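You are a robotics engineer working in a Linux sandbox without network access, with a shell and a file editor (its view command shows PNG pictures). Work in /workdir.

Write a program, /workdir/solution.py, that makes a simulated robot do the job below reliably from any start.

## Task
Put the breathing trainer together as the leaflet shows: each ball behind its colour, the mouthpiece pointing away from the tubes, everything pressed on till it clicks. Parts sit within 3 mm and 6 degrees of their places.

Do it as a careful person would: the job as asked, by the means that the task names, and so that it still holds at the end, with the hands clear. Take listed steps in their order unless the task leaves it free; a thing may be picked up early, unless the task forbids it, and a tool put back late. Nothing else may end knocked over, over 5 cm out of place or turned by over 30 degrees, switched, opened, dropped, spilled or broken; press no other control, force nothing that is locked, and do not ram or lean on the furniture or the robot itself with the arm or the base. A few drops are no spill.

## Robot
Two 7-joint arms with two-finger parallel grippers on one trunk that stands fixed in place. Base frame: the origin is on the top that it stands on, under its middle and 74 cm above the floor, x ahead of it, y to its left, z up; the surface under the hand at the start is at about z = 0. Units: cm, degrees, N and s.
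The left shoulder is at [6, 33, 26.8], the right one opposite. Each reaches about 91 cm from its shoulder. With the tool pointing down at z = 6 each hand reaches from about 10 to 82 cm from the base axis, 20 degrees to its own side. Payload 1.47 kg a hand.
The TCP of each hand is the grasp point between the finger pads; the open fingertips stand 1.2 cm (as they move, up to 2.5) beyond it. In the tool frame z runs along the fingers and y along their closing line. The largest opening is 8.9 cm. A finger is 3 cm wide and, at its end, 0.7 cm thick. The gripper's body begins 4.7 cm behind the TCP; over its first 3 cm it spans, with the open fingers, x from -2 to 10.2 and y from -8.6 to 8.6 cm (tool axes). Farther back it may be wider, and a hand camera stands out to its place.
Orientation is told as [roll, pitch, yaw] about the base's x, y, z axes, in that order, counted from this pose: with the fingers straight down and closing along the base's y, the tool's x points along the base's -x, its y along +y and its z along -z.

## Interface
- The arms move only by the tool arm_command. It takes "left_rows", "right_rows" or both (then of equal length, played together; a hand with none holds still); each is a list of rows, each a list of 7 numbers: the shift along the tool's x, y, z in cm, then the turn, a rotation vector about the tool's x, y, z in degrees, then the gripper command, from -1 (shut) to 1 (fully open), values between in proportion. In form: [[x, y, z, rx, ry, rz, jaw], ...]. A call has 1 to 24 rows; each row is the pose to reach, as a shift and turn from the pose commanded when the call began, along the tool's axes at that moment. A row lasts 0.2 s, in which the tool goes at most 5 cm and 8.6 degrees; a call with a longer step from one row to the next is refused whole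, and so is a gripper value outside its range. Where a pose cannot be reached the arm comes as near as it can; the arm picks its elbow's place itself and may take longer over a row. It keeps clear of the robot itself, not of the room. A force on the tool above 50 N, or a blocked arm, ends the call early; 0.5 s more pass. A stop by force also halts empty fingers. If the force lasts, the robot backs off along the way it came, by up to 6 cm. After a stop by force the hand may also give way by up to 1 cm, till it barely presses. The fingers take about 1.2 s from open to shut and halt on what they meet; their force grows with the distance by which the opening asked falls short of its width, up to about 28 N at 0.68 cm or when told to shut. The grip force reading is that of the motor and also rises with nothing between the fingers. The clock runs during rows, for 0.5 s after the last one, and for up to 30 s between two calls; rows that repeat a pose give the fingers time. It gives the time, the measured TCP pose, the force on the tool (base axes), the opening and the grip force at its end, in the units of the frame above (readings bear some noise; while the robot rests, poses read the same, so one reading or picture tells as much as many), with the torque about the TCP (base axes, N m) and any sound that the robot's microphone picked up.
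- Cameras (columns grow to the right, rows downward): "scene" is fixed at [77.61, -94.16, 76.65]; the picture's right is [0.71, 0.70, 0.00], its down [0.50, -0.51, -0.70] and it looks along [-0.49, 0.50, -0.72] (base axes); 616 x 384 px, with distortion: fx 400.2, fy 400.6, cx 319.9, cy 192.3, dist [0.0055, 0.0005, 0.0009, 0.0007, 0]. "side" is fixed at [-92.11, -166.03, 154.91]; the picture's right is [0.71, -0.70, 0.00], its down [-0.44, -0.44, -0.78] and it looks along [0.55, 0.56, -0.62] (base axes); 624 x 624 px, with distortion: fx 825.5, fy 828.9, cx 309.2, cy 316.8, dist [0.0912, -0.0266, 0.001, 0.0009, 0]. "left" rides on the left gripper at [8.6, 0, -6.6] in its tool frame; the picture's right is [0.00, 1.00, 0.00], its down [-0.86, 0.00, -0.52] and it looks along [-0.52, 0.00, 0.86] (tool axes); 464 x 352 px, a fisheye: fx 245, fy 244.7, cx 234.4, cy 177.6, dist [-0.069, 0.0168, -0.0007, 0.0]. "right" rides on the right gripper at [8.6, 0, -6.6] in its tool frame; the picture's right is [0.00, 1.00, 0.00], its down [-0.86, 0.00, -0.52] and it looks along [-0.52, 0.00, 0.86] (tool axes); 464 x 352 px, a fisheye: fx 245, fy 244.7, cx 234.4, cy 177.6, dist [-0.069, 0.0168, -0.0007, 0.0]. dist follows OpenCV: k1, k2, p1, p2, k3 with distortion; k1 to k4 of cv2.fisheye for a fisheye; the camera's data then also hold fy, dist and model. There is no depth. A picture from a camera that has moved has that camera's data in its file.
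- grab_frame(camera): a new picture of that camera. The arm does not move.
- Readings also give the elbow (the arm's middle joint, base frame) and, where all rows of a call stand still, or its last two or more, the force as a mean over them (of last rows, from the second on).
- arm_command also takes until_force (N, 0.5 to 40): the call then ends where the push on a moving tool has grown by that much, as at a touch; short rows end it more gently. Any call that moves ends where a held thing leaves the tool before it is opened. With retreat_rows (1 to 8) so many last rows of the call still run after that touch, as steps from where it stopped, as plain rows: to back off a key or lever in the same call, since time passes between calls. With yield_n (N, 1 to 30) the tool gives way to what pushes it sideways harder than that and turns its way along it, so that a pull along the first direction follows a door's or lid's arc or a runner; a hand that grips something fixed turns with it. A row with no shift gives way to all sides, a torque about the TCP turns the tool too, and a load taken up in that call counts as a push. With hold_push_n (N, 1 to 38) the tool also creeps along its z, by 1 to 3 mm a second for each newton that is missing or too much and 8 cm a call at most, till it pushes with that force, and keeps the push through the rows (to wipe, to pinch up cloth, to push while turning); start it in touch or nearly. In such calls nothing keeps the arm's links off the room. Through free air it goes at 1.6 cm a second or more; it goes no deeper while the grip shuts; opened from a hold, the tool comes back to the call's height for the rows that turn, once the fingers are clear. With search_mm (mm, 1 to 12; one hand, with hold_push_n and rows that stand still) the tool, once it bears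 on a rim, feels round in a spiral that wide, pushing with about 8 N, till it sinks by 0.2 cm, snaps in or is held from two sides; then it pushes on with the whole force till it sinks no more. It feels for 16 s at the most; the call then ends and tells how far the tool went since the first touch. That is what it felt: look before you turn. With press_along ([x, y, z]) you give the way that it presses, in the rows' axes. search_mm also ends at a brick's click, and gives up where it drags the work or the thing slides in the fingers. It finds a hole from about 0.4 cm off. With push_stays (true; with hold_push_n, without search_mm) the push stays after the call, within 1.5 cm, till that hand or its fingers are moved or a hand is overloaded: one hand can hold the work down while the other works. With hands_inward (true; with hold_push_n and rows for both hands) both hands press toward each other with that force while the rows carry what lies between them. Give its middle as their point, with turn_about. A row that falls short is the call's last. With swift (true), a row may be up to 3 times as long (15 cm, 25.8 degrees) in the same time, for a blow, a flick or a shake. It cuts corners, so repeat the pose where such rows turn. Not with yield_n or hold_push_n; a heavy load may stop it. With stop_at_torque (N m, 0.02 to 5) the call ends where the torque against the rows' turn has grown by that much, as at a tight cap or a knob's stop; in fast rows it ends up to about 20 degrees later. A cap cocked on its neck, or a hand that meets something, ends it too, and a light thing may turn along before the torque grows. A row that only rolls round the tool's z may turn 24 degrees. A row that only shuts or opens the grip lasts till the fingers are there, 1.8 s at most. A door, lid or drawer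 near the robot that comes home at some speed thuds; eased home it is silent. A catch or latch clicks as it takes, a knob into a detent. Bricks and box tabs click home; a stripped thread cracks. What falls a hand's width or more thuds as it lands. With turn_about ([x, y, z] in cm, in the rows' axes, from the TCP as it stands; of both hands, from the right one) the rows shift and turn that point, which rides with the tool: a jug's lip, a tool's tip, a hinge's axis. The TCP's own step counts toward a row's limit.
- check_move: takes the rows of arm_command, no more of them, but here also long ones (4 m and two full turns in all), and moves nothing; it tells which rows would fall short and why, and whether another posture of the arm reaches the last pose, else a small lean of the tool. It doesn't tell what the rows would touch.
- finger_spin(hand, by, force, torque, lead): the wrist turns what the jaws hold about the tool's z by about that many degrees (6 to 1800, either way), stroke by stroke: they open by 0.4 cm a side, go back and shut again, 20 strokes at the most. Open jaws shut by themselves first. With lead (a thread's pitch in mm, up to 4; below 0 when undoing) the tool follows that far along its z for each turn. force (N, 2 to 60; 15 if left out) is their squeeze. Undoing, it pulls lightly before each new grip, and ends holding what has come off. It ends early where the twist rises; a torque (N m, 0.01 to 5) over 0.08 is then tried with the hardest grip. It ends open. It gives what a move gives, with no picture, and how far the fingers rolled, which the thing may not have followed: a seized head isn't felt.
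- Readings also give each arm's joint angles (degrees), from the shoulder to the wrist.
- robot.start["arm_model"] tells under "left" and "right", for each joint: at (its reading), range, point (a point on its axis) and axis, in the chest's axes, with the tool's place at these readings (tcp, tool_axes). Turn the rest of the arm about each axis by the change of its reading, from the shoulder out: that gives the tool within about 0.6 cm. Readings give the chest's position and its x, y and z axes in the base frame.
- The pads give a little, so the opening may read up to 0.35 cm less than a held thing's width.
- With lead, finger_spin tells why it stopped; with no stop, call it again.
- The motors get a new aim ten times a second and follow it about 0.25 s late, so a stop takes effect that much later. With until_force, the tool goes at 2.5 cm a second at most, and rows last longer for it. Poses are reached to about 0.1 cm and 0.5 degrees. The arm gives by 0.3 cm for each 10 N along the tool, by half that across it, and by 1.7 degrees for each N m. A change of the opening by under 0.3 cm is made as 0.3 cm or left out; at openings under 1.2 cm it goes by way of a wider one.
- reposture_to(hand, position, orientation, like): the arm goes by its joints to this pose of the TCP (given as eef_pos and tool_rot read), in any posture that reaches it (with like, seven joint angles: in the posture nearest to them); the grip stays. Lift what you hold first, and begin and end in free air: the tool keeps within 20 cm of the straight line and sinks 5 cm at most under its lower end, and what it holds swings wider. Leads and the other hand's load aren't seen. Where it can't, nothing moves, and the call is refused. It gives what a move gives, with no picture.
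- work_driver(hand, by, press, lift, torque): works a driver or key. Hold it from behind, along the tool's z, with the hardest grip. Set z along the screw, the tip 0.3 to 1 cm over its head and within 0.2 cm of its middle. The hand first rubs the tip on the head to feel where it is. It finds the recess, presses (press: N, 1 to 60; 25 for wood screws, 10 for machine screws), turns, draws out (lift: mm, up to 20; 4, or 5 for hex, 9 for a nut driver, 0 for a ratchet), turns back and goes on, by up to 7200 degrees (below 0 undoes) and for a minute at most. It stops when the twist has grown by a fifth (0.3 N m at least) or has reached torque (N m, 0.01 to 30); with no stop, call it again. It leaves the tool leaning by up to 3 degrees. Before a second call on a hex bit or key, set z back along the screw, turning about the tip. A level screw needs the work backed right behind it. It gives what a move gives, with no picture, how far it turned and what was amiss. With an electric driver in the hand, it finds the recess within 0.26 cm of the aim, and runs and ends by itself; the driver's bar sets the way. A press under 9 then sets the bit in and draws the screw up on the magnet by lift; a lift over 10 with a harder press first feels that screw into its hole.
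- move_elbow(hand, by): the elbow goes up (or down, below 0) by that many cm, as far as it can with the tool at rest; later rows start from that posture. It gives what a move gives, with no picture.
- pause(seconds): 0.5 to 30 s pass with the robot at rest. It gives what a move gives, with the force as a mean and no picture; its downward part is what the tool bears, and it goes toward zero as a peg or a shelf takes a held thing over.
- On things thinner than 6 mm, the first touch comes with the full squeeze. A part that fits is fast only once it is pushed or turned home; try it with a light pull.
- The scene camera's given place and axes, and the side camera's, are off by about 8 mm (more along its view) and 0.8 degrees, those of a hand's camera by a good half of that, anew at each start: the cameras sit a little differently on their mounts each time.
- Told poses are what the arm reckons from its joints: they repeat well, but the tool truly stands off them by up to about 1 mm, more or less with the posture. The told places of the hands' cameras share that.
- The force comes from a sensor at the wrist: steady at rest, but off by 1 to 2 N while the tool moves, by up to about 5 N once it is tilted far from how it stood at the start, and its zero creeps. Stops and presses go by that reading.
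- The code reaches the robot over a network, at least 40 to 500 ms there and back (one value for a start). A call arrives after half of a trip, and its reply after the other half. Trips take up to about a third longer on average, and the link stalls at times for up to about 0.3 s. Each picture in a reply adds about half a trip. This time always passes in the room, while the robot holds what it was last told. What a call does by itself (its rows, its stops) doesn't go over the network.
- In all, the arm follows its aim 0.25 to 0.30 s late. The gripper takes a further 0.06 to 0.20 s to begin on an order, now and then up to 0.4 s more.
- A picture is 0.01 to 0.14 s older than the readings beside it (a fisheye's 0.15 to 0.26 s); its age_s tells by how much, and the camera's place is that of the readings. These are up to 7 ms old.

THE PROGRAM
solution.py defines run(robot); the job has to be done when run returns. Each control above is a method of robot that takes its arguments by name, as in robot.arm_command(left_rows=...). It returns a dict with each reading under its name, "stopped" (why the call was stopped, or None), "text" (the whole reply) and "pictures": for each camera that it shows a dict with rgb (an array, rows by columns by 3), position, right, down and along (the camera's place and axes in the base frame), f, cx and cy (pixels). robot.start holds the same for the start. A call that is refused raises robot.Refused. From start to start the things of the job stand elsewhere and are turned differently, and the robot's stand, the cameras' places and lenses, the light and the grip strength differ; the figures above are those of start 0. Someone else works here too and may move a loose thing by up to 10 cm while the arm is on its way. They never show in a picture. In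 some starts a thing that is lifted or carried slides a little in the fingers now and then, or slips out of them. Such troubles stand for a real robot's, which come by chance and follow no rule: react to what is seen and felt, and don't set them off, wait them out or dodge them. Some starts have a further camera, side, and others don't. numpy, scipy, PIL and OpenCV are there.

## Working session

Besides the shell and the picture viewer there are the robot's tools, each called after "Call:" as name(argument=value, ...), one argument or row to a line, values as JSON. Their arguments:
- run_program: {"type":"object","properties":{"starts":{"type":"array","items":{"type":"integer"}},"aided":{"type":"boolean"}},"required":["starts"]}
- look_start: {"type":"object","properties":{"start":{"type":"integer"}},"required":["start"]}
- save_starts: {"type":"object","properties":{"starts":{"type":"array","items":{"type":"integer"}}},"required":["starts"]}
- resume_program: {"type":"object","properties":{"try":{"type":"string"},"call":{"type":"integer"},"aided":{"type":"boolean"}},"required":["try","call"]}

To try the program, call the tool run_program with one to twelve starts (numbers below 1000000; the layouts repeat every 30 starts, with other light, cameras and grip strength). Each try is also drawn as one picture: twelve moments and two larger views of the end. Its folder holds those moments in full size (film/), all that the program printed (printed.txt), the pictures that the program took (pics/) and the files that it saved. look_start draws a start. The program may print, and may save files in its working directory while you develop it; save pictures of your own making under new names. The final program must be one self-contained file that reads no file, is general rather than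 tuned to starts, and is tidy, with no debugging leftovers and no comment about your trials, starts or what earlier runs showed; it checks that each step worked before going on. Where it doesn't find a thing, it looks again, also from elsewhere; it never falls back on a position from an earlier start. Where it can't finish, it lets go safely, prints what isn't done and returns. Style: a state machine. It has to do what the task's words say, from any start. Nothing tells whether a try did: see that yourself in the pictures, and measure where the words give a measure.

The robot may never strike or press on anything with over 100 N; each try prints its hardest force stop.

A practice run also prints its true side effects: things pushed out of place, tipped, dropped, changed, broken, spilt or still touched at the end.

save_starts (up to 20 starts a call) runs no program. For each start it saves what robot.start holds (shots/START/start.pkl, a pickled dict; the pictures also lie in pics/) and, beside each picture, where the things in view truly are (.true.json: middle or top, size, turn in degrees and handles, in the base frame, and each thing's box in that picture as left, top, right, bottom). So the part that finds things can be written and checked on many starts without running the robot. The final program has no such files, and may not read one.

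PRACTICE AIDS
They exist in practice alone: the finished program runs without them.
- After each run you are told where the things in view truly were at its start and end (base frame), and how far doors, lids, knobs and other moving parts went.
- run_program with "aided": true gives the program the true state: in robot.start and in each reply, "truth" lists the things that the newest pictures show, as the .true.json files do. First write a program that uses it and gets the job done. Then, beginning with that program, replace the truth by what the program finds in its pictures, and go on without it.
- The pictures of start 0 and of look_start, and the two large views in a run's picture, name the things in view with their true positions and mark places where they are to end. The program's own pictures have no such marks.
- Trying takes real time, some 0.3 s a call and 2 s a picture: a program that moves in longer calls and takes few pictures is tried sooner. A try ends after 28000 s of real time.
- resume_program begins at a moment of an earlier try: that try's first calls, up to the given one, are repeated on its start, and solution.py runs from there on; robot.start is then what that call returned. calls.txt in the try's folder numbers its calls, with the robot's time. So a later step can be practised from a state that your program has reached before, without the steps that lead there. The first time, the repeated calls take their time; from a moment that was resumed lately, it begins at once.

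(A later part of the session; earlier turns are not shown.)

```bash
cd /workdir && ls && ls dev src runs | head -120 && wc -l src/*.py
```

```text
dev
dump.py
dump.txt
log.txt
pics
runs
shots
solution.py
src
start0
dev:
ba0.py
build.py
core.py
ed.py
explib.py
hook_collect.py
hook_log.py
hook_search.py
ik0.py
k.py
kin0.py
mont.py
offsets.pkl
rect0.py
replay.py
shapes.py
slides.py
sum.py
t.py
t_find.py
t_map.py
t_plan.py
trial_aided.py
truthscene.py
vis.py

runs:
002_start1
004_start3
005_start0
005_start3
006_start0
007_start16
008_start16
009_start26
010_start26
011_start114
011_start27
011_start35
011_start62
012_start31
012_start46
013_start31
013_start32
013_start34
013_start46
013_start49
013_start57
014_start31
015_start32
016_start31
016_start32
016_start34
016_start46
016_start49
016_start57
017_start57
018_start31
018_start32
018_start37
018_start49
018_start56
018_start57

src:
a_geometry.py
b_body.py
c_arm.py
d_vision.py
e_parts.py
f_scene.py
g_plan.py
h_job.py
  142 src/a_geometry.py
  125 src/b_body.py
  145 src/c_arm.py
  329 src/d_vision.py
  110 src/e_parts.py
  243 src/f_scene.py
  297 src/g_plan.py
  417 src/h_job.py
 1808 total
```

```bash
cd /workdir && cat src/h_job.py
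```

```text
# ---------------------------------------------------------------- the job

SURVEY_SPOTS = ((26, -74), (33, -56), (24, -38), (33, -20), (24, -2), (30, 12))
# Where to feel for a seat's opening: along and across the pads, which hold a part true only across.
PROBES = ((0, 0), (0.3, 0), (-0.3, 0), (0, 0.27), (0, -0.27), (0.6, 0), (-0.6, 0), (0.35, 0.3), (-0.35, -0.3),
          (0.35, -0.3), (-0.35, 0.3))
MOST_SETBACKS = 10


class State(Enum):
    PREPARE = auto()
    SURVEY = auto()
    STUDY_BASE = auto()
    CHOOSE = auto()
    FIND = auto()
    PICK = auto()
    CARRY = auto()
    ALIGN = auto()
    DROP_IN = auto()
    PRESS_ON = auto()
    SET_DOWN = auto()
    CHECK = auto()
    PUSH_HOME = auto()
    RECOVER = auto()
    INSPECT = auto()
    GIVE_UP = auto()
    DONE = auto()


def outward(point):
    """The heading at which the camera stands beyond a point, seen from the arm's foot."""
    return bearing(np.subtract(point[:2], SHOULDER[:2]))


def around(point, reach):
    return point[:2] - reach, point[:2] + reach


def dot_colours(base, views):
    """The colours of the base's three dots, in the order of the sockets."""
    dots = apply(base.pose, [(*dot, DOT_TOP) for dot in DOTS])
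    strength = {colour: sum(read(view.channel(colour), view.pixels(dots)).clip(0) for view in views)
                for colour in COLOURS}
    return max(permutations(COLOURS), key=lambda order: sum(strength[colour][i] for i, colour in enumerate(order)))


def ball_colour(frame, view):
    """How much a view's picture looks like a ball, not like the blue base, at a place in a tube."""
    points = apply(frame, np.vstack([circle(0.3, 0.3), circle(0.6, 0.3)]))
    return np.median(read(view.channel("paint"), view.pixels(points)))


class Job:
    """The state machine. Each state is a method that returns the next state."""

    def __init__(self, robot):
        self.robot, self.arm, self.lens, self.scene = robot, Arm(robot), Lens(robot.start), Scene()
        self.survey_views = []
        self.steps = []
        self.plan = None
        self.hold = None
        self.place = None
        self.sought = None
        self.maybe_in_seat = False
        self.setbacks = 0
        self.failed_picks = []
        self.failed_presses = 0

    def run(self):
        state = State.PREPARE
        while state is not State.DONE:
            try:
                state = getattr(self, state.name.lower())()
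            except (Trouble, self.robot.Refused) as trouble:
                print(f"{state.name.lower()}: {trouble}")
                self.setbacks += 1
                state = State.RECOVER if self.setbacks <= MOST_SETBACKS else State.GIVE_UP

    # ---- helpers

    @property
    def step(self):
        return self.steps[len(self.scene.seated)]

    @property
    def base(self):
        return self.scene.of_kind(BASE)[0]

    def wanted(self, kind):
        """How many things of a kind should be lying about."""
        left = sum(step.kind is kind for step in self.steps[len(self.scene.seated):])
        held = bool(self.hold) and self.plan.thing.kind is kind
        return (1 if kind is BASE or kind is TRAY else left) - held

    def hand(self):
        gap = round(self.arm.gap, 1)
        return laden(gap, self.hold.kind, self.hold.pose) if self.hold else hand_balls(gap)

    def way_obstacles(self):
        low = self.hold and carry_height(self.hold.kind) < TALLEST
        return Obstacles(self.scene.solids()) if low else self.scene.overhead()

    def swing_to(self, joints):
        travel(self.arm, joints, self.hand(), self.way_obstacles())

    def rise(self):
        """Goes straight up till the hand and its load are over everything."""
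        rise = max(rise_for(self.arm.tool, self.hand(), carry_height(self.hold.kind) if self.hold else TALLEST),
                   rise_for(self.arm.tool, hand_balls(round(self.arm.gap, 1)), TALLEST))
        if rise > 0.3:
            self.arm.reach(shifted(self.arm.tool, UP * rise), within=1.0)

    def look(self):
        """Takes a picture, and with it measures how a held part sits."""
        view = View(self.arm.picture(), self.lens, self.arm.gap)
        if self.hold:
            self.hold.update(view, self.scene.blockers())
            view.blockers += bodies_at(view.tool @ self.hold.pose, self.hold.kind.shape)
        return view

    def look_at(self, point, headings, distance, slant):
        """The views of a point from those of the headings that the arm can get to."""
        views = []
        for heading in headings:
            joints = view_posture(point, heading, distance, slant, self.hand(), self.way_obstacles())
            if joints is not None:
                self.swing_to(joints)
                views.append(self.look())
        return views

    def look_over_table(self):
        spots = SURVEY_SPOTS if self.arm.tool[1, 3] < SHOULDER[1] else SURVEY_SPOTS[::-1]
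        return [view for spot in spots for view in self.look_at(np.r_[spot, 0], [outward(spot) / 2], 42, 0)]

    def searches(self, place):
        """Ever wider looks for something last seen at a place, as (views, area) pairs."""
        place = place * (1, 1, 0)
        yield self.look_at(place + 4 * UP, outward(place) + np.array([-50, 50]), 27, 22), around(place, 16)
        yield self.look_over_table(), TABLE_AREA
        cells = self.scene.grid.points()[10::22, 10::22][ndimage.maximum_filter(self.scene.bare, 9)[10::22, 10::22]]
        for cell in sorted(cells, key=lambda cell: norm(cell - place)):
            yield self.look_at(cell + 4 * UP, [outward(cell)], 25, 15), around(cell, 13)

    def miss(self, thing):
        """Forgets a thing that is not where it was, and has it looked for."""
        self.scene.loose.remove(thing)
        self.scene.last_seen[thing.kind.name] = thing.centre
        raise Trouble(f"the {thing.kind.name} is not where it was")

    def follow(self, thing, views):
        """Measures a thing anew; the last of the views must show it."""
        if not self.scene.track(thing, views):
            self.miss(thing)

    def aim(self):
        """The tool pose that brings the held part to its place."""
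        return (self.base.pose if self.plan.to_seat else np.eye(4)) @ self.place @ inv(self.hold.pose)

    def height(self):
        """How far the held part is above its place."""
        return self.arm.tool[2, 3] - self.aim()[2, 3]

    def let_go(self):
        self.arm.ease_off()
        width, self.hold = self.hold.grip.width, None
        self.arm.open_to(width + RELEASE)
        self.rise()

    def step_done(self):
        self.scene.seated.append(self.step)
        self.maybe_in_seat, self.setbacks, self.failed_picks = False, 0, []
        return State.CHOOSE

    def press_home(self, force):
        if not self.arm.clicked:
            self.arm.sink(max(self.height(), 0) + 0.1, force)

    def feel_into_seat(self):
        """Lowers the held part at one spot after another till it goes into its seat. Where it dips, it is pressed."""
        kind, rim = self.step.kind, None
        along, across = rot_z(bearing(self.aim()[:3, 1]) - 90).T[:2]
        for x, y in PROBES:
            over = shifted(self.aim(), x * along + y * across + UP * max(kind.entry + 0.7, (rim or 0) + 0.3))
            self.arm.reach(over, TOUCH, within=0.1, tip=self.hold.pose[:3, 3])
            if not self.arm.sink(self.height() + 0.6, TOUCH):
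                raise Trouble(f"the {kind.name} met nothing at its seat")
            touch = self.height()
            if rim is None or touch < rim - 0.08:
                self.press_home(kind.force + 4)
                if self.arm.clicked or self.height() < max(kind.entry, rim or 0) - 0.35:
                    return
            rim = max(touch, rim or touch)
            self.arm.glide(shifted(self.arm.tool, UP * (rim + 0.4 - self.height())))
        raise Trouble(f"the {kind.name} did not find its seat")

    # ---- states

    def prepare(self):
        self.arm.rise_and_park_left()
        return State.SURVEY

    def survey(self):
        views = self.survey_views = self.look_over_table()
        self.lens.cast = colour_cast(views)
        self.scene.map_table(views)
        self.scene.update(views, TABLE_AREA, [(BASE, 1)])
        return State.CHOOSE

    def study_base(self):
        """Looks at the base from all round, to learn the dots' colours and how the camera sits."""
        base, views = self.base, []
        for heading, distance, slant in ((-170, 24, 20), (-90, 24, 20), (0, 24, 20), (-90, 38, 0)):
            views += self.look_at(base.centre, [bearing(base.pose[:3, 0]) + heading], distance, slant)
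            if not believable(BASE, fit_shape(BASE.shape, base.pose, views[-1:], NEAR_FLOOR, spans=(12, 8, 4, 2))):
                self.miss(base)
        self.lens.offset = np.eye(4)
        fit = fit_shape(BASE.shape, base.pose, views, ON_FLOOR, spans=(12, 8, 4, 3, 2), calibrate=True)
        if fit.score < BASE.least_score + 0.1:
            self.miss(base)
        base.pose = fit.pose
        self.steps = leaflet_steps(dot_colours(base, views))
        kinds = [TRAY, COVER, FILTER, MOUTHPIECE, *BALLS.values()]
        self.scene.update(self.survey_views, TABLE_AREA, [(kind, 1) for kind in kinds])
        return State.CHOOSE

    def choose(self):
        if not self.scene.of_kind(BASE) and not (self.hold and self.plan.thing.kind is BASE):
            self.sought = BASE
            return State.FIND
        if not self.steps:
            return State.STUDY_BASE
        if self.hold:
            return State.CARRY
        if self.maybe_in_seat:
            return State.CHECK
        if len(self.scene.seated) == len(self.steps):
            return State.INSPECT
        things = self.scene.of_kind(self.step.kind)
        if not things:
            self.sought = self.step.kind
            return State.FIND
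        for thing in sorted(things, key=lambda thing: apart(thing.pose, self.base.pose)):
            self.plan = plan_next(self.scene, thing, self.steps, self.failed_picks)
            if self.plan:
                return State.PICK
        self.miss(things[0])

    def find(self):
        kinds = [BASE, TRAY, COVER, FILTER, MOUTHPIECE, *BALLS.values(), TUBE] if self.steps else [BASE]
        trays = self.scene.of_kind(TRAY)
        place = trays[0].centre if trays else np.r_[SURVEY_SPOTS[2], 0]
        for views, area in self.searches(self.scene.last_seen.get(self.sought.name, place)):
            self.scene.update(views, area, [(kind, self.wanted(kind)) for kind in kinds])
            if self.scene.of_kind(self.sought):
                return State.CHOOSE
        self.setbacks += MOST_SETBACKS // 2
        raise Trouble(f"the {self.sought.name} is nowhere to be seen")

    def pick(self):
        thing, route = self.plan.thing, self.plan.route
        hold = inv(route.pick.tool) @ route.pick.part
        self.failed_picks.append(route.pick.tool)
        self.arm.open_to(route.grip.width + OPENING)
        self.swing_to(route.pick.hover)
        views = [self.look()]
        self.follow(thing, views)
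        if apart(thing.pose @ inv(hold), route.pick.tool) > 0.8:
            raise Trouble(f"the {thing.kind.name} has shifted")
        top = skin(put(thing.pose, route.kind.solids))[:, 2].max()
        tool = thing.pose @ inv(hold)
        self.arm.reach(shifted(tool, UP * rise_for(tool, self.hand(), top - 0.5)), TOUCH)
        self.follow(thing, views + [self.look()])
        self.arm.land(thing.pose @ inv(hold))
        self.arm.close_on(route.grip.width)
        self.failed_picks.pop()
        hold = inv(self.arm.tool) @ thing.pose
        hold = shifted(hold, apply(hold, route.grip.point) * (0, -1, 0))
        self.hold, self.failed_presses = Hold(route, hold, self.look(), self.scene.blockers(thing)), 0
        self.scene.loose.remove(thing)
        self.rise()
        return State.CARRY

    def carry(self):
        self.look()
        hold, obstacles = self.hold, Obstacles(self.scene.solids())
        goal = self.base.pose @ self.step.release if self.plan.to_seat else self.plan.route.place.part
        visit = plan_place(hold.kind, hold.grip, hold.pose, goal, obstacles)
        if not visit or self.failed_presses >= 2:
            self.plan = self.plan._replace(to_seat=False)
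            visit = (plan_parking(self.scene, hold, self.arm.tool[:3, 3])
                     or plan_place(hold.kind, hold.grip, hold.pose, self.plan.route.pick.part, obstacles))
            if not visit:
                raise Trouble(f"there is no place to put the {hold.kind.name}")
        self.place = inv(self.base.pose) @ visit.part if self.plan.to_seat else visit.part
        self.swing_to(visit.hover)
        return State.ALIGN if self.plan.to_seat else State.SET_DOWN

    def align(self):
        kind, hovering = self.step.kind, self.aim()
        views = [self.look()]
        self.follow(self.base, views)
        if norm(step_between(hovering, self.aim()) * (1, 1, 1, 0.15, 0.15, 0.15)) > 1.2:
            raise Trouble(f"the base or the {kind.name} has shifted")
        self.arm.reach(shifted(self.aim(), UP * (kind.entry + 1.3)), TOUCH)
        self.follow(self.base, views + [self.look()])
        return State.PRESS_ON if kind.force else State.DROP_IN

    def drop_in(self):
        self.arm.land(self.aim())
        self.follow(self.base, [self.look()])
        if apart(self.arm.tool, self.aim()) > 0.6:
            raise Trouble(f"the {self.hold.kind.name} is not over its tube")
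        self.maybe_in_seat = True
        self.let_go()
        return State.CHECK

    def press_on(self):
        kind, self.arm.clicked = self.step.kind, False
        self.failed_presses += 1
        self.feel_into_seat()
        if not self.arm.clicked:
            self.arm.feel_in(kind.force + 5)
        self.press_home(kind.force + 12)
        if not self.arm.clicked:
            self.follow(self.base, [self.look()])
            miss = inv(self.base.pose @ self.step.seat) @ self.arm.tool @ self.hold.pose
            if norm(miss[:2, 3]) > 0.5 or miss[2, 3] > kind.entry - 0.3 or self.failed_presses < 2:
                raise Trouble(f"the {kind.name} did not go home")
        self.maybe_in_seat = True
        self.let_go()
        return self.step_done() if self.arm.clicked else State.CHECK

    def set_down(self):
        thing = self.plan.thing
        self.look()
        self.arm.reach(shifted(self.aim(), UP * 1.4), TOUCH)
        self.look()
        self.arm.reach(shifted(self.aim(), UP * 0.5), TOUCH, within=0.15)
        if not self.arm.sink(1.3, 2.5):
            raise Trouble(f"the {thing.kind.name} did not come to rest")
        thing.pose = self.place
        self.scene.add(thing)
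        self.setbacks += 1
        self.let_go()
        return State.CHOOSE if self.setbacks <= MOST_SETBACKS else State.GIVE_UP

    def check(self):
        """Looks whether a part that has left the hand without a click is in its seat."""
        step = self.step
        for heading in (-90, -120):
            centre = apply(self.base.pose @ step.seat, step.kind.shape[0].centre)
            views = self.look_at(centre, [bearing(self.base.pose[:3, 0]) + heading], 22, 40)
            self.follow(self.base, views)
            if step.kind.form == "ball":
                if ball_colour(self.base.pose @ step.seat, views[0]) > -0.02:
                    return self.step_done()
            else:
                fit, offset = self.scene.misfit(step, views)
                if believable(step.kind, fit) and norm(offset[:2]) < 0.5 and norm(offset[3:]) < 8:
                    return State.PUSH_HOME
        self.maybe_in_seat = False
        self.scene.last_seen.setdefault(step.kind.name, centre)
        return State.CHOOSE

    def push_home(self):
        """Presses with the shut fingertips on a part that stands in its seat."""
        kind = self.step.kind
        visit = plan_push(kind, self.base.pose @ self.step.seat, Obstacles(self.scene.solids()))
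        if not visit:
            raise Trouble(f"there is no room to press on the {kind.name}")
        self.arm.open_to(0)
        self.swing_to(visit.hover)
        self.arm.reach(shifted(visit.tool, UP * kind.entry), TOUCH)
        self.arm.clicked = False
        self.arm.sink(kind.entry + 1.0, 36)
        self.rise()
        if not self.arm.clicked:
            raise Trouble(f"the {kind.name} did not click home")
        return self.step_done()

    def recover(self):
        if self.hold and not self.arm.held_width:
            self.scene.last_seen[self.plan.thing.kind.name] = apply(self.arm.tool, self.hold.pose[:3, 3])
            self.hold, self.maybe_in_seat = None, self.plan.to_seat
        if not self.hold and self.arm.jaw == -1 and self.arm.gap > 0.5:
            self.arm.open_to(self.arm.gap + RELEASE)
        self.rise()
        return State.CHOOSE if self.survey_views else State.PREPARE

    def inspect(self):
        views = self.look_at(self.base.centre + 5 * UP, bearing(self.base.pose[:3, 0]) + np.array([-130, -50]), 24, 35)
        self.follow(self.base, views)
        for step in self.steps:
            self.scene.misfit(step, views)
        print("The breathing trainer is put together.")
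        return State.DONE

    def give_up(self):
        """Puts down what is held, takes the hand clear and tells what is left."""
        with suppress(Trouble, self.robot.Refused):
            visit = self.hold and self.arm.held_width and plan_parking(self.scene, self.hold, self.arm.tool[:3, 3])
            if visit:
                self.rise()
                self.swing_to(visit.hover)
        with suppress(Trouble, self.robot.Refused):
            if self.hold and self.arm.held_width:
                self.arm.glide(shifted(self.arm.tool, -UP * self.arm.tool[2, 3]), touch=3)
        with suppress(Trouble, self.robot.Refused):
            self.hold = None
            self.arm.open_to(self.arm.gap + RELEASE)
            self.rise()
        print("Not done:", ", ".join(step.name for step in self.steps[len(self.scene.seated):]) or "everything")
        return State.DONE


def run(robot):
    Job(robot).run()
```

```bash
cd /workdir && cat src/a_geometry.py src/b_body.py src/c_arm.py
```

```text
"""Puts the breathing trainer together with the right arm and its hand camera.

Lengths are in cm, angles in degrees, forces in N. A pose is a 4 x 4 matrix.
"""
import re
from collections import namedtuple
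from contextlib import suppress
from enum import Enum, auto
from functools import lru_cache
from itertools import cycle, islice, permutations, product

import cv2
import numpy as np
from numpy.linalg import inv, norm
from scipy import ndimage
from scipy.spatial import ConvexHull
from scipy.spatial.transform import Rotation


class Trouble(Exception):
    """A step did not go as it should."""


# ---------------------------------------------------------------- geometry

UP = np.array([0.0, 0.0, 1.0])


def rot_z(angle):
    c, s = np.cos(np.radians(angle)), np.sin(np.radians(angle))
    turn = np.zeros(np.shape(angle) + (3, 3))
    turn[..., 0, 0], turn[..., 0, 1], turn[..., 1, 0], turn[..., 1, 1], turn[..., 2, 2] = c, -s, s, c, 1
    return turn


def rot_y(angle):
    c, s = np.cos(np.radians(angle)), np.sin(np.radians(angle))
    turn = np.zeros(np.shape(angle) + (3, 3))
    turn[..., 0, 0], turn[..., 0, 2], turn[..., 2, 0], turn[..., 2, 2], turn[..., 1, 1] = c, s, -s, c, 1
    return turn


def rot_vector(vector):
    return Rotation.from_rotvec(vector, degrees=True).as_matrix()


def pose(position=(0, 0, 0), turn=np.eye(3)):
    result = np.eye(4)
    result[:3, :3], result[:3, 3] = turn, position
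    return result


def level(x=0.0, y=0.0, z=0.0, yaw=0.0):
    return pose((x, y, z), rot_z(yaw))


def shifted(frame, shift):
    return pose(frame[:3, 3] + shift, frame[:3, :3])


def apply(frame, points):
    return np.asarray(points, float) @ frame[:3, :3].T + frame[:3, 3]


def unit(vectors):
    return vectors / (norm(vectors, axis=-1, keepdims=True) + 1e-12)


def bearing(vector):
    return np.degrees(np.arctan2(vector[1], vector[0]))


def wrap(angle):
    return (angle + 180) % 360 - 180


def between(first, second):
    """The angle between two directions."""
    return np.degrees(np.arccos(np.clip(unit(first) @ unit(second), -1, 1)))


def apart(first, second):
    """The distance between the origins of two poses."""
    return norm(first[:3, 3] - second[:3, 3])


def step_between(first, second):
    """Shift and rotation vector from one pose to another, in the axes of the first."""
    change = inv(first) @ second
    return np.r_[change[:3, 3], Rotation.from_matrix(change[:3, :3]).as_rotvec(degrees=True)]


def circle(radius, z=0.0, x=0.0, y=0.0, count=32):
    angles = np.linspace(0, 2 * np.pi, count, endpoint=False)
    return np.c_[x + radius * np.cos(angles), y + radius * np.sin(angles), np.full(count, z)]


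# A solid is a rectangle, grown by a radius and drawn out along its z: a box or a cylinder.
Solid = namedtuple("Solid", "frame half radius")


def box(length, width, bottom, top, x=0.0, y=0.0):
    return Solid(level(x, y, (bottom + top) / 2), (length / 2, width / 2, (top - bottom) / 2), 0.0)


def cylinder(radius, bottom, top, x=0.0, y=0.0):
    return Solid(level(x, y, (bottom + top) / 2), (0.0, 0.0, (top - bottom) / 2), radius)


def put(frame, solids):
    return [solid._replace(frame=frame @ solid.frame) for solid in solids]


def skin(solids, spacing=1.3):
    """Points spread over the sides of some solids."""
    points = []
    for frame, half, radius in solids:
        xs, ys, zs = (np.linspace(-h, h, int(2 * h / spacing) + 2) for h in half)
        rim = circle(radius, count=8)[:, :2] if radius else [
            (x, y) for x in xs for y in ys if abs(x) == half[0] or abs(y) == half[1]]
        points.append(apply(frame, [(x, y, z) for x, y in rim for z in zs]))
    return np.vstack(points)


class Obstacles:
    """Tells how far points are from the nearest of some solids."""

    def __init__(self, solids):
        frames = np.array([inv(solid.frame) for solid in solids], np.float32)
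        self.turns = frames[:, :3, :3].transpose(1, 2, 0)
        self.shifts = frames[:, :3, 3].T
        self.halves = np.array([solid.half for solid in solids], np.float32).T
        self.radii = np.array([solid.radius for solid in solids], np.float32)

    def distance(self, points):
        flat = points.reshape(-1, 3).astype(np.float32)
        x, y, z = (abs(flat @ self.turns[i] + self.shifts[i]) - self.halves[i] for i in range(3))
        side = np.sqrt(x.clip(0) ** 2 + y.clip(0) ** 2) + np.minimum(np.maximum(x, y), 0) - self.radii
        total = np.sqrt(side.clip(0) ** 2 + z.clip(0) ** 2) + np.minimum(np.maximum(side, z), 0)
        return total.min(axis=1).reshape(points.shape[:-1])


# ---------------------------------------------------------------- the robot's body

SHOULDER = np.array([6.0, -33.0, 26.8])
UPPER_ARM = np.array([5.25, 0.0, 29.3])
FOREARM = np.array([-7.75, 0.0, 34.25])
HAND = np.array([-7.6, 0.0, 24.68])
JOINT_LOW = np.array([-165, -110, -60, 5, -130, 8, -163])
JOINT_HIGH = np.array([165, 110, 60, 176, 130, 170, 163])
RAISED_JOINTS = np.array([-22.0, 0.0, 112.0, 0.0, 90.0])
CAMERA = pose((8.6, 0.0, -6.6), rot_y(-31.1) @ rot_z(90))
WIDEST_GAP = 8.9
PAD_HALF_WIDTH = 1.5

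ROBOT_SOLIDS = [
    cylinder(4.9, 0, 32, 6, -33), cylinder(6.4, 0, 1.6, 6, -33), box(5, 6, 0, 6, -1, -33),
    cylinder(9, 14, 62, 6, 33), cylinder(6.4, 0, 14, 6, 33), cylinder(8, 14, 45, 8.6, 40),
    cylinder(5.2, 0, 7.5), box(22, 5.2, 7, 10.2, -3.6),
    Solid(pose((-11, 0, 53.5), rot_y(-14.8)), (0.0, 0.0, 45.0), 2.4),
]

# Balls (x, y, z, radius) that fill the links, by the number of the joint that carries them.
SHOULDER_BALLS = {2: [(0, 7.5, 0, 4.7), (0, 7.5, 4, 4.7), (0, 7, 8, 4.7), (0, 0, 6, 4.3), (0, 3, 12, 4.5),
                      (0, 0, 16, 4.5), (0, 0, 21, 4.5)]}
ARM_BALLS = {4: [(0, 0, 0, 4.6), (0, -7, 0, 4.6), (-4, -6, 7, 4.2), (-7.75, 0, 14, 4.2)],
             5: [(0, 0, -15, 4.0), (0, -3, -10, 4.0), (0, -5.5, -5, 3.8), (0, -5.5, 0, 3.8)],
             6: [(0, 0, 0, 4.0), (-7.6, 0, -1, 4.2), (-7.6, 0, 4, 4.0)]}


def tool_turn(heading, lean=0.0):
    """Fingers down, the camera toward the heading, the wrist leaning toward the camera's side."""
    return rot_z(heading) @ rot_y(lean) @ np.diag([1.0, -1.0, -1.0])


def link_poses(joints):
    """The pose of each link of the right arm; the last one is the tool's."""
    turns = [np.eye(3)]
    for number, angle in enumerate(joints + np.r_[np.zeros(6), 180]):
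        turns.append(turns[-1] @ (rot_y if number % 2 else rot_z)(angle))
    elbow = SHOULDER + turns[3] @ UPPER_ARM
    wrist = elbow + turns[4] @ FOREARM
    origins = [SHOULDER] * 3 + [elbow] * 2 + [wrist] * 2 + [wrist + turns[6] @ HAND]
    return [pose(origin, turn) for origin, turn in zip(origins, turns)]


def posture(tool):
    """The least twisted joint angles that give this tool pose, or None."""
    q7 = np.arange(-162.0, 163.0, 2.0)
    hand = tool[:3, :3] @ rot_z(-q7 - 180)
    reach = tool[:3, 3] - hand @ HAND - SHOULDER
    upper, fore = norm(UPPER_ARM), norm(FOREARM)
    bend = ((reach ** 2).sum(axis=1) - upper ** 2 - fore ** 2) / (2 * upper * fore)
    q4 = np.degrees(np.arccos(bend.clip(-1, 1)) + np.arctan2(*UPPER_ARM[::2]) - np.arctan2(*FOREARM[::2]))
    in_forearm = rot_y(-q4) @ UPPER_ARM + FOREARM
    in_hand = np.einsum("nji,nj->ni", hand, reach)
    share = in_forearm[:, 2] / np.hypot(in_hand[:, 0], in_hand[:, 2])
    solvable = (abs(bend) < 1) & (abs(share) < 1)
    found = []
    for branch in (1, -1):
        q6 = wrap(np.degrees(np.arctan2(-in_hand[:, 0], in_hand[:, 2]) + branch * np.arccos(share.clip(-1, 1))))
        q5 = wrap(bearing(in_forearm.T) - bearing(np.einsum("nij,nj->in", rot_y(q6), in_hand)))
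        turn = hand @ rot_y(-q6) @ rot_z(-q5) @ rot_y(-q4)
        sign = np.where(turn[:, 2, 0] < 0, 1, -1)
        q1 = bearing(sign * turn[:, :2, 2].T)
        q2 = sign * np.degrees(np.arccos(turn[:, 2, 2].clip(-1, 1)))
        q3 = bearing([-sign * turn[:, 2, 0], sign * turn[:, 2, 1]])
        joints = np.c_[q1, q2, q3, q4, q5, q6, q7]
        found += list(joints[solvable & ((joints > JOINT_LOW) & (joints < JOINT_HIGH)).all(axis=1)])
    return found[np.argmin(strain(np.array(found)))] if found else None


def strain(joints):
    """How awkward a posture is; 0 is at ease."""
    size = abs(joints.T)
    return (size[2] + 0.3 * size[4] + 2 * (size[6] - 135).clip(0) + 3 * (size[3] - 168).clip(0)
            + 2 * (25 - size[5]).clip(0)) / 40


def tip_reach(gap):
    """How far the fingertips stand beyond the TCP at an opening."""
    return np.sqrt(5.5 ** 2 - (gap / 2 - 0.9) ** 2) - 3.0


@lru_cache(maxsize=None)
def hand_balls(gap):
    """Balls (x, y, z, radius, wanted clearance) that fill the hand, in the tool's frame."""
    half, tip = gap / 2, tip_reach(gap)
    elbow_y, elbow_z = 3.6 + 0.81 * half, -3.8 - 0.67 * half
    quarter = [(x, half + y, tip, 0, 0.12) for x in (0, PAD_HALF_WIDTH) for y in (0, 0.7)]
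    quarter += [(x, half + r, tip - back, r, 0.15) for x, r, back in (
        (0.4, 0.4, 0.6), (1.1, 0.4, 0.6), (0.3, 0.55, 1.4), (0.95, 0.55, 1.4),
        (0, 0.65, 2.3), (0.85, 0.65, 2.3), (0, 0.7, 3.3), (0.8, 0.7, 3.3))]
    quarter += [(0.5, y, z, 1.2, 0.3) for y, z in np.linspace((half + 1.3, tip - 4.7), (elbow_y, elbow_z), 3)]
    quarter += [(0.5, (elbow_y + 3.5) / 2, elbow_z - 1.8, 1.3, 0.3), (0, 1, -6.7, 2.1, 0.4), (0, 3, -6.7, 2.1, 0.4),
                (0, 2, -10, 3.1, 0.5), (0, 1.3, -14, 3.7, 0.8), (0, 0, -18, 4.0, 1.0)]
    balls = {(sx * x, sy * y, *rest) for x, y, *rest in quarter for sx in (1, -1) for sy in (1, -1)}
    balls |= {(-5.2, y, z, 0.6, 0.5) for y in (-1.2, 1.2) for z in (-8.2, -10.8)}
    balls |= {(8.9, 0, -8, 1.9, 0.6), (6.8, 0, -9.6, 1.4, 0.6), (4.8, 0, -11, 1.4, 0.6)}
    return np.array(sorted(balls), float)


def link_balls(links, table):
    return np.vstack([np.c_[apply(links[number], np.array(balls)[:, :3]), np.array(balls)[:, 3]]
                      for number, balls in table.items()])


def hand_room(tools, balls, obstacles):
    """The clearance to spare at each of some tool poses; below 0 there is too little."""
    tools = np.array(tools)
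    points = np.einsum("nij,kj->nki", tools[:, :3, :3], balls[:, :3]) + tools[:, None, :3, 3]
    needed = balls[:, 3] + balls[:, 4]
    to_table = (points[..., 2] - needed).min(axis=1)
    room = (obstacles.distance(points) - needed).min(axis=1)
    return np.where(to_table < 0, np.minimum(to_table, room), room)


def arm_room(joints, balls, obstacles):
    """The clearance to spare between the arm and the room, and between its own two ends."""
    links = link_poses(joints)
    arm, shoulder = link_balls(links, ARM_BALLS), link_balls(links, SHOULDER_BALLS)
    to_room = np.minimum(obstacles.distance(arm[:, :3]), arm[:, 2]) - arm[:, 3] - 1.2
    far_end = np.vstack([arm[-5:], np.c_[apply(links[7], balls[:, :3]), balls[:, 3]]])
    to_self = norm(far_end[:, None, :3] - shoulder[:, :3], axis=2) - far_end[:, 3:] - shoulder[:, 3] - 1.0
    return min(to_room.min(), to_self.min())


# ---------------------------------------------------------------- driving the arm

READING_TO_TOOL = np.diag([-1.0, 1.0, -1.0])
# The left arm folds up and turns round to the back, where it leaves the right one the most room.
LEFT_ARM_WAY = (
    {"position": [26.0, 58.0, 42.0], "orientation": [0.0, 0.0, -120.0]},
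    {"position": [1.7, 57.0, 46.0], "orientation": [0.0, 0.0, -80.0], "like": [-100, -45, 0, 120, 0, 105, 0]},
    {"position": [-33.0, 47.0, 46.0], "orientation": [0.0, 0.0, -20.0], "like": [-160, -8, 0, 85, 0, 105, 0]})
START_HEIGHT = 38.0
MOST_ROWS = 24
TOUCH = 6.0
GIVE = 0.05
SEARCH_MM = 6


class Dropped(Trouble):
    """The held part has left the fingers."""


def tool_pose(reading, hand):
    turn = Rotation.from_euler("xyz", reading[hand + "_tool_rot"], degrees=True).as_matrix()
    return pose(reading[hand + "_eef_pos"], turn @ READING_TO_TOOL)


def straight_rows(step, jaw, pace):
    count = int(max(norm(step[:3]) / pace, norm(step[3:]) / 6)) + 1
    return [[*map(float, step * (row + 1) / count), jaw] for row in range(count)]


class Arm:
    """The right arm and its latest readings. While it holds a part, every call checks the hold."""

    def __init__(self, robot):
        self.robot = robot
        self.jaw = 1.0
        self.held_width = None
        self.clicked = False
        self._note(robot.start)

    def _note(self, reply):
        self.tool = tool_pose(reply, "right")
        self.joints = np.array(reply["right_joint angles"], float)
        self.gap = reply["right_finger_gap"]
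        self.force = reply["right_ft_force"][2]
        self.clicked |= bool(re.search(r"heard:.*(snap|click)", reply.get("text", "")))
        if self.held_width and self.gap < self.held_width - 0.7:
            self.held_width = None
            raise Dropped("the part slipped out of the fingers")
        return not reply.get("stopped")

    def _command(self, rows, **options):
        return self._note(self.robot.arm_command(right_rows=rows, **options))

    def rise_and_park_left(self):
        for hand in ("left", "right"):
            tool = tool_pose(self.robot.start, hand)
            rise = step_between(tool, shifted(tool, UP * max(START_HEIGHT - tool[2, 3], 0)))
            self._note(self.robot.arm_command(**{hand + "_rows": straight_rows(rise, 1.0, 2.5)}))
        for station in LEFT_ARM_WAY:
            self._note(self.robot.reposture_to(hand="left", **station))

    def glide(self, goal, touch=None, pace=2.0):
        """Goes straight to a pose; False if a touch or a block ended the move."""
        options = {"until_force": touch} if touch else {}
        for _ in range(4):
            rows = straight_rows(step_between(self.tool, goal), self.jaw, pace)
            if not self._command(rows[:MOST_ROWS], **options):
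                return False
            if len(rows) <= MOST_ROWS:
                break
        return True

    def reach(self, goal, touch=None, within=0.25, tip=(0, 0, 0)):
        """Goes straight to a pose and makes sure that a point of the tool, its tip, is there."""
        target = apply(goal, tip)
        for _ in range(4):
            if not self.glide(goal, touch):
                raise Trouble("the hand met something on its way")
            miss, twist = target - apply(self.tool, tip), norm(step_between(self.tool, goal)[3:])
            if twist < 0.9:
                if norm(miss) < within:
                    return
                goal = shifted(self.tool, miss)
        if norm(miss) > within + 0.25 or twist > 2.5:
            raise Trouble("the arm fell short of a pose")

    def land(self, goal):
        """Comes down gently on a pose; a light touch just short of it will do."""
        if self.glide(goal, TOUCH):
            self.reach(goal, TOUCH, within=0.15)
        elif apart(self.tool, goal) < 0.35:
            self.ease_off()
        else:
            raise Trouble("the hand met something on its way down")

    def sink(self, depth, force):
        """Goes slowly straight down till it pushes with a force; False if it met none within the depth."""
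        step = step_between(self.tool, shifted(self.tool, -UP * (depth + force * GIVE)))
        pace = max(0.08, norm(step) / (MOST_ROWS - 1))
        return not self._command(straight_rows(step, self.jaw, pace), until_force=force)

    def feel_in(self, force):
        """Feels round for the opening that the held part bears on, and presses the part down into it."""
        self._command([[0, 0, 0, 0, 0, 0, self.jaw]] * 4, hold_push_n=force, search_mm=SEARCH_MM,
                      press_along=(-UP @ self.tool[:3, :3]).tolist())

    def ease_off(self):
        """Rises till the hand no longer presses."""
        for _ in range(3):
            if self.force > 3:
                self.glide(shifted(self.tool, UP * (self.force - 1) * GIVE * 0.7))

    def swing(self, joints):
        """Goes by the joints to a posture; False if the robot finds no way."""
        tool = link_poses(joints)[7]
        angles = Rotation.from_matrix(tool[:3, :3] @ READING_TO_TOOL).as_euler("xyz", degrees=True)
        try:
            reply = self.robot.reposture_to(hand="right", position=tool[:3, 3].tolist(),
                                            orientation=angles.tolist(), like=joints.tolist())
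        except self.robot.Refused:
            return False
        if not self._note(reply):
            raise Trouble("the arm was stopped in mid-swing")
        return True

    def open_to(self, gap):
        self.held_width = None
        self.jaw = float(min(gap / WIDEST_GAP, 1) * 2 - 1)
        self._command([[0, 0, 0, 0, 0, 0, self.jaw]] * 2)

    def close_on(self, width):
        self.jaw = -1.0
        self._command([[0, 0, 0, 0, 0, 0, self.jaw]] * 3)
        if not width - 0.5 < self.gap < width + 0.3:
            raise Trouble(f"the fingers closed to {self.gap:.1f} cm, not {width:.1f}")
        self.held_width = self.gap

    def wait(self, seconds):
        self._note(self.robot.pause(seconds=seconds))

    def picture(self):
        self.wait(0.5)
        return self.robot.grab_frame(camera="right")["pictures"]["right"]
```

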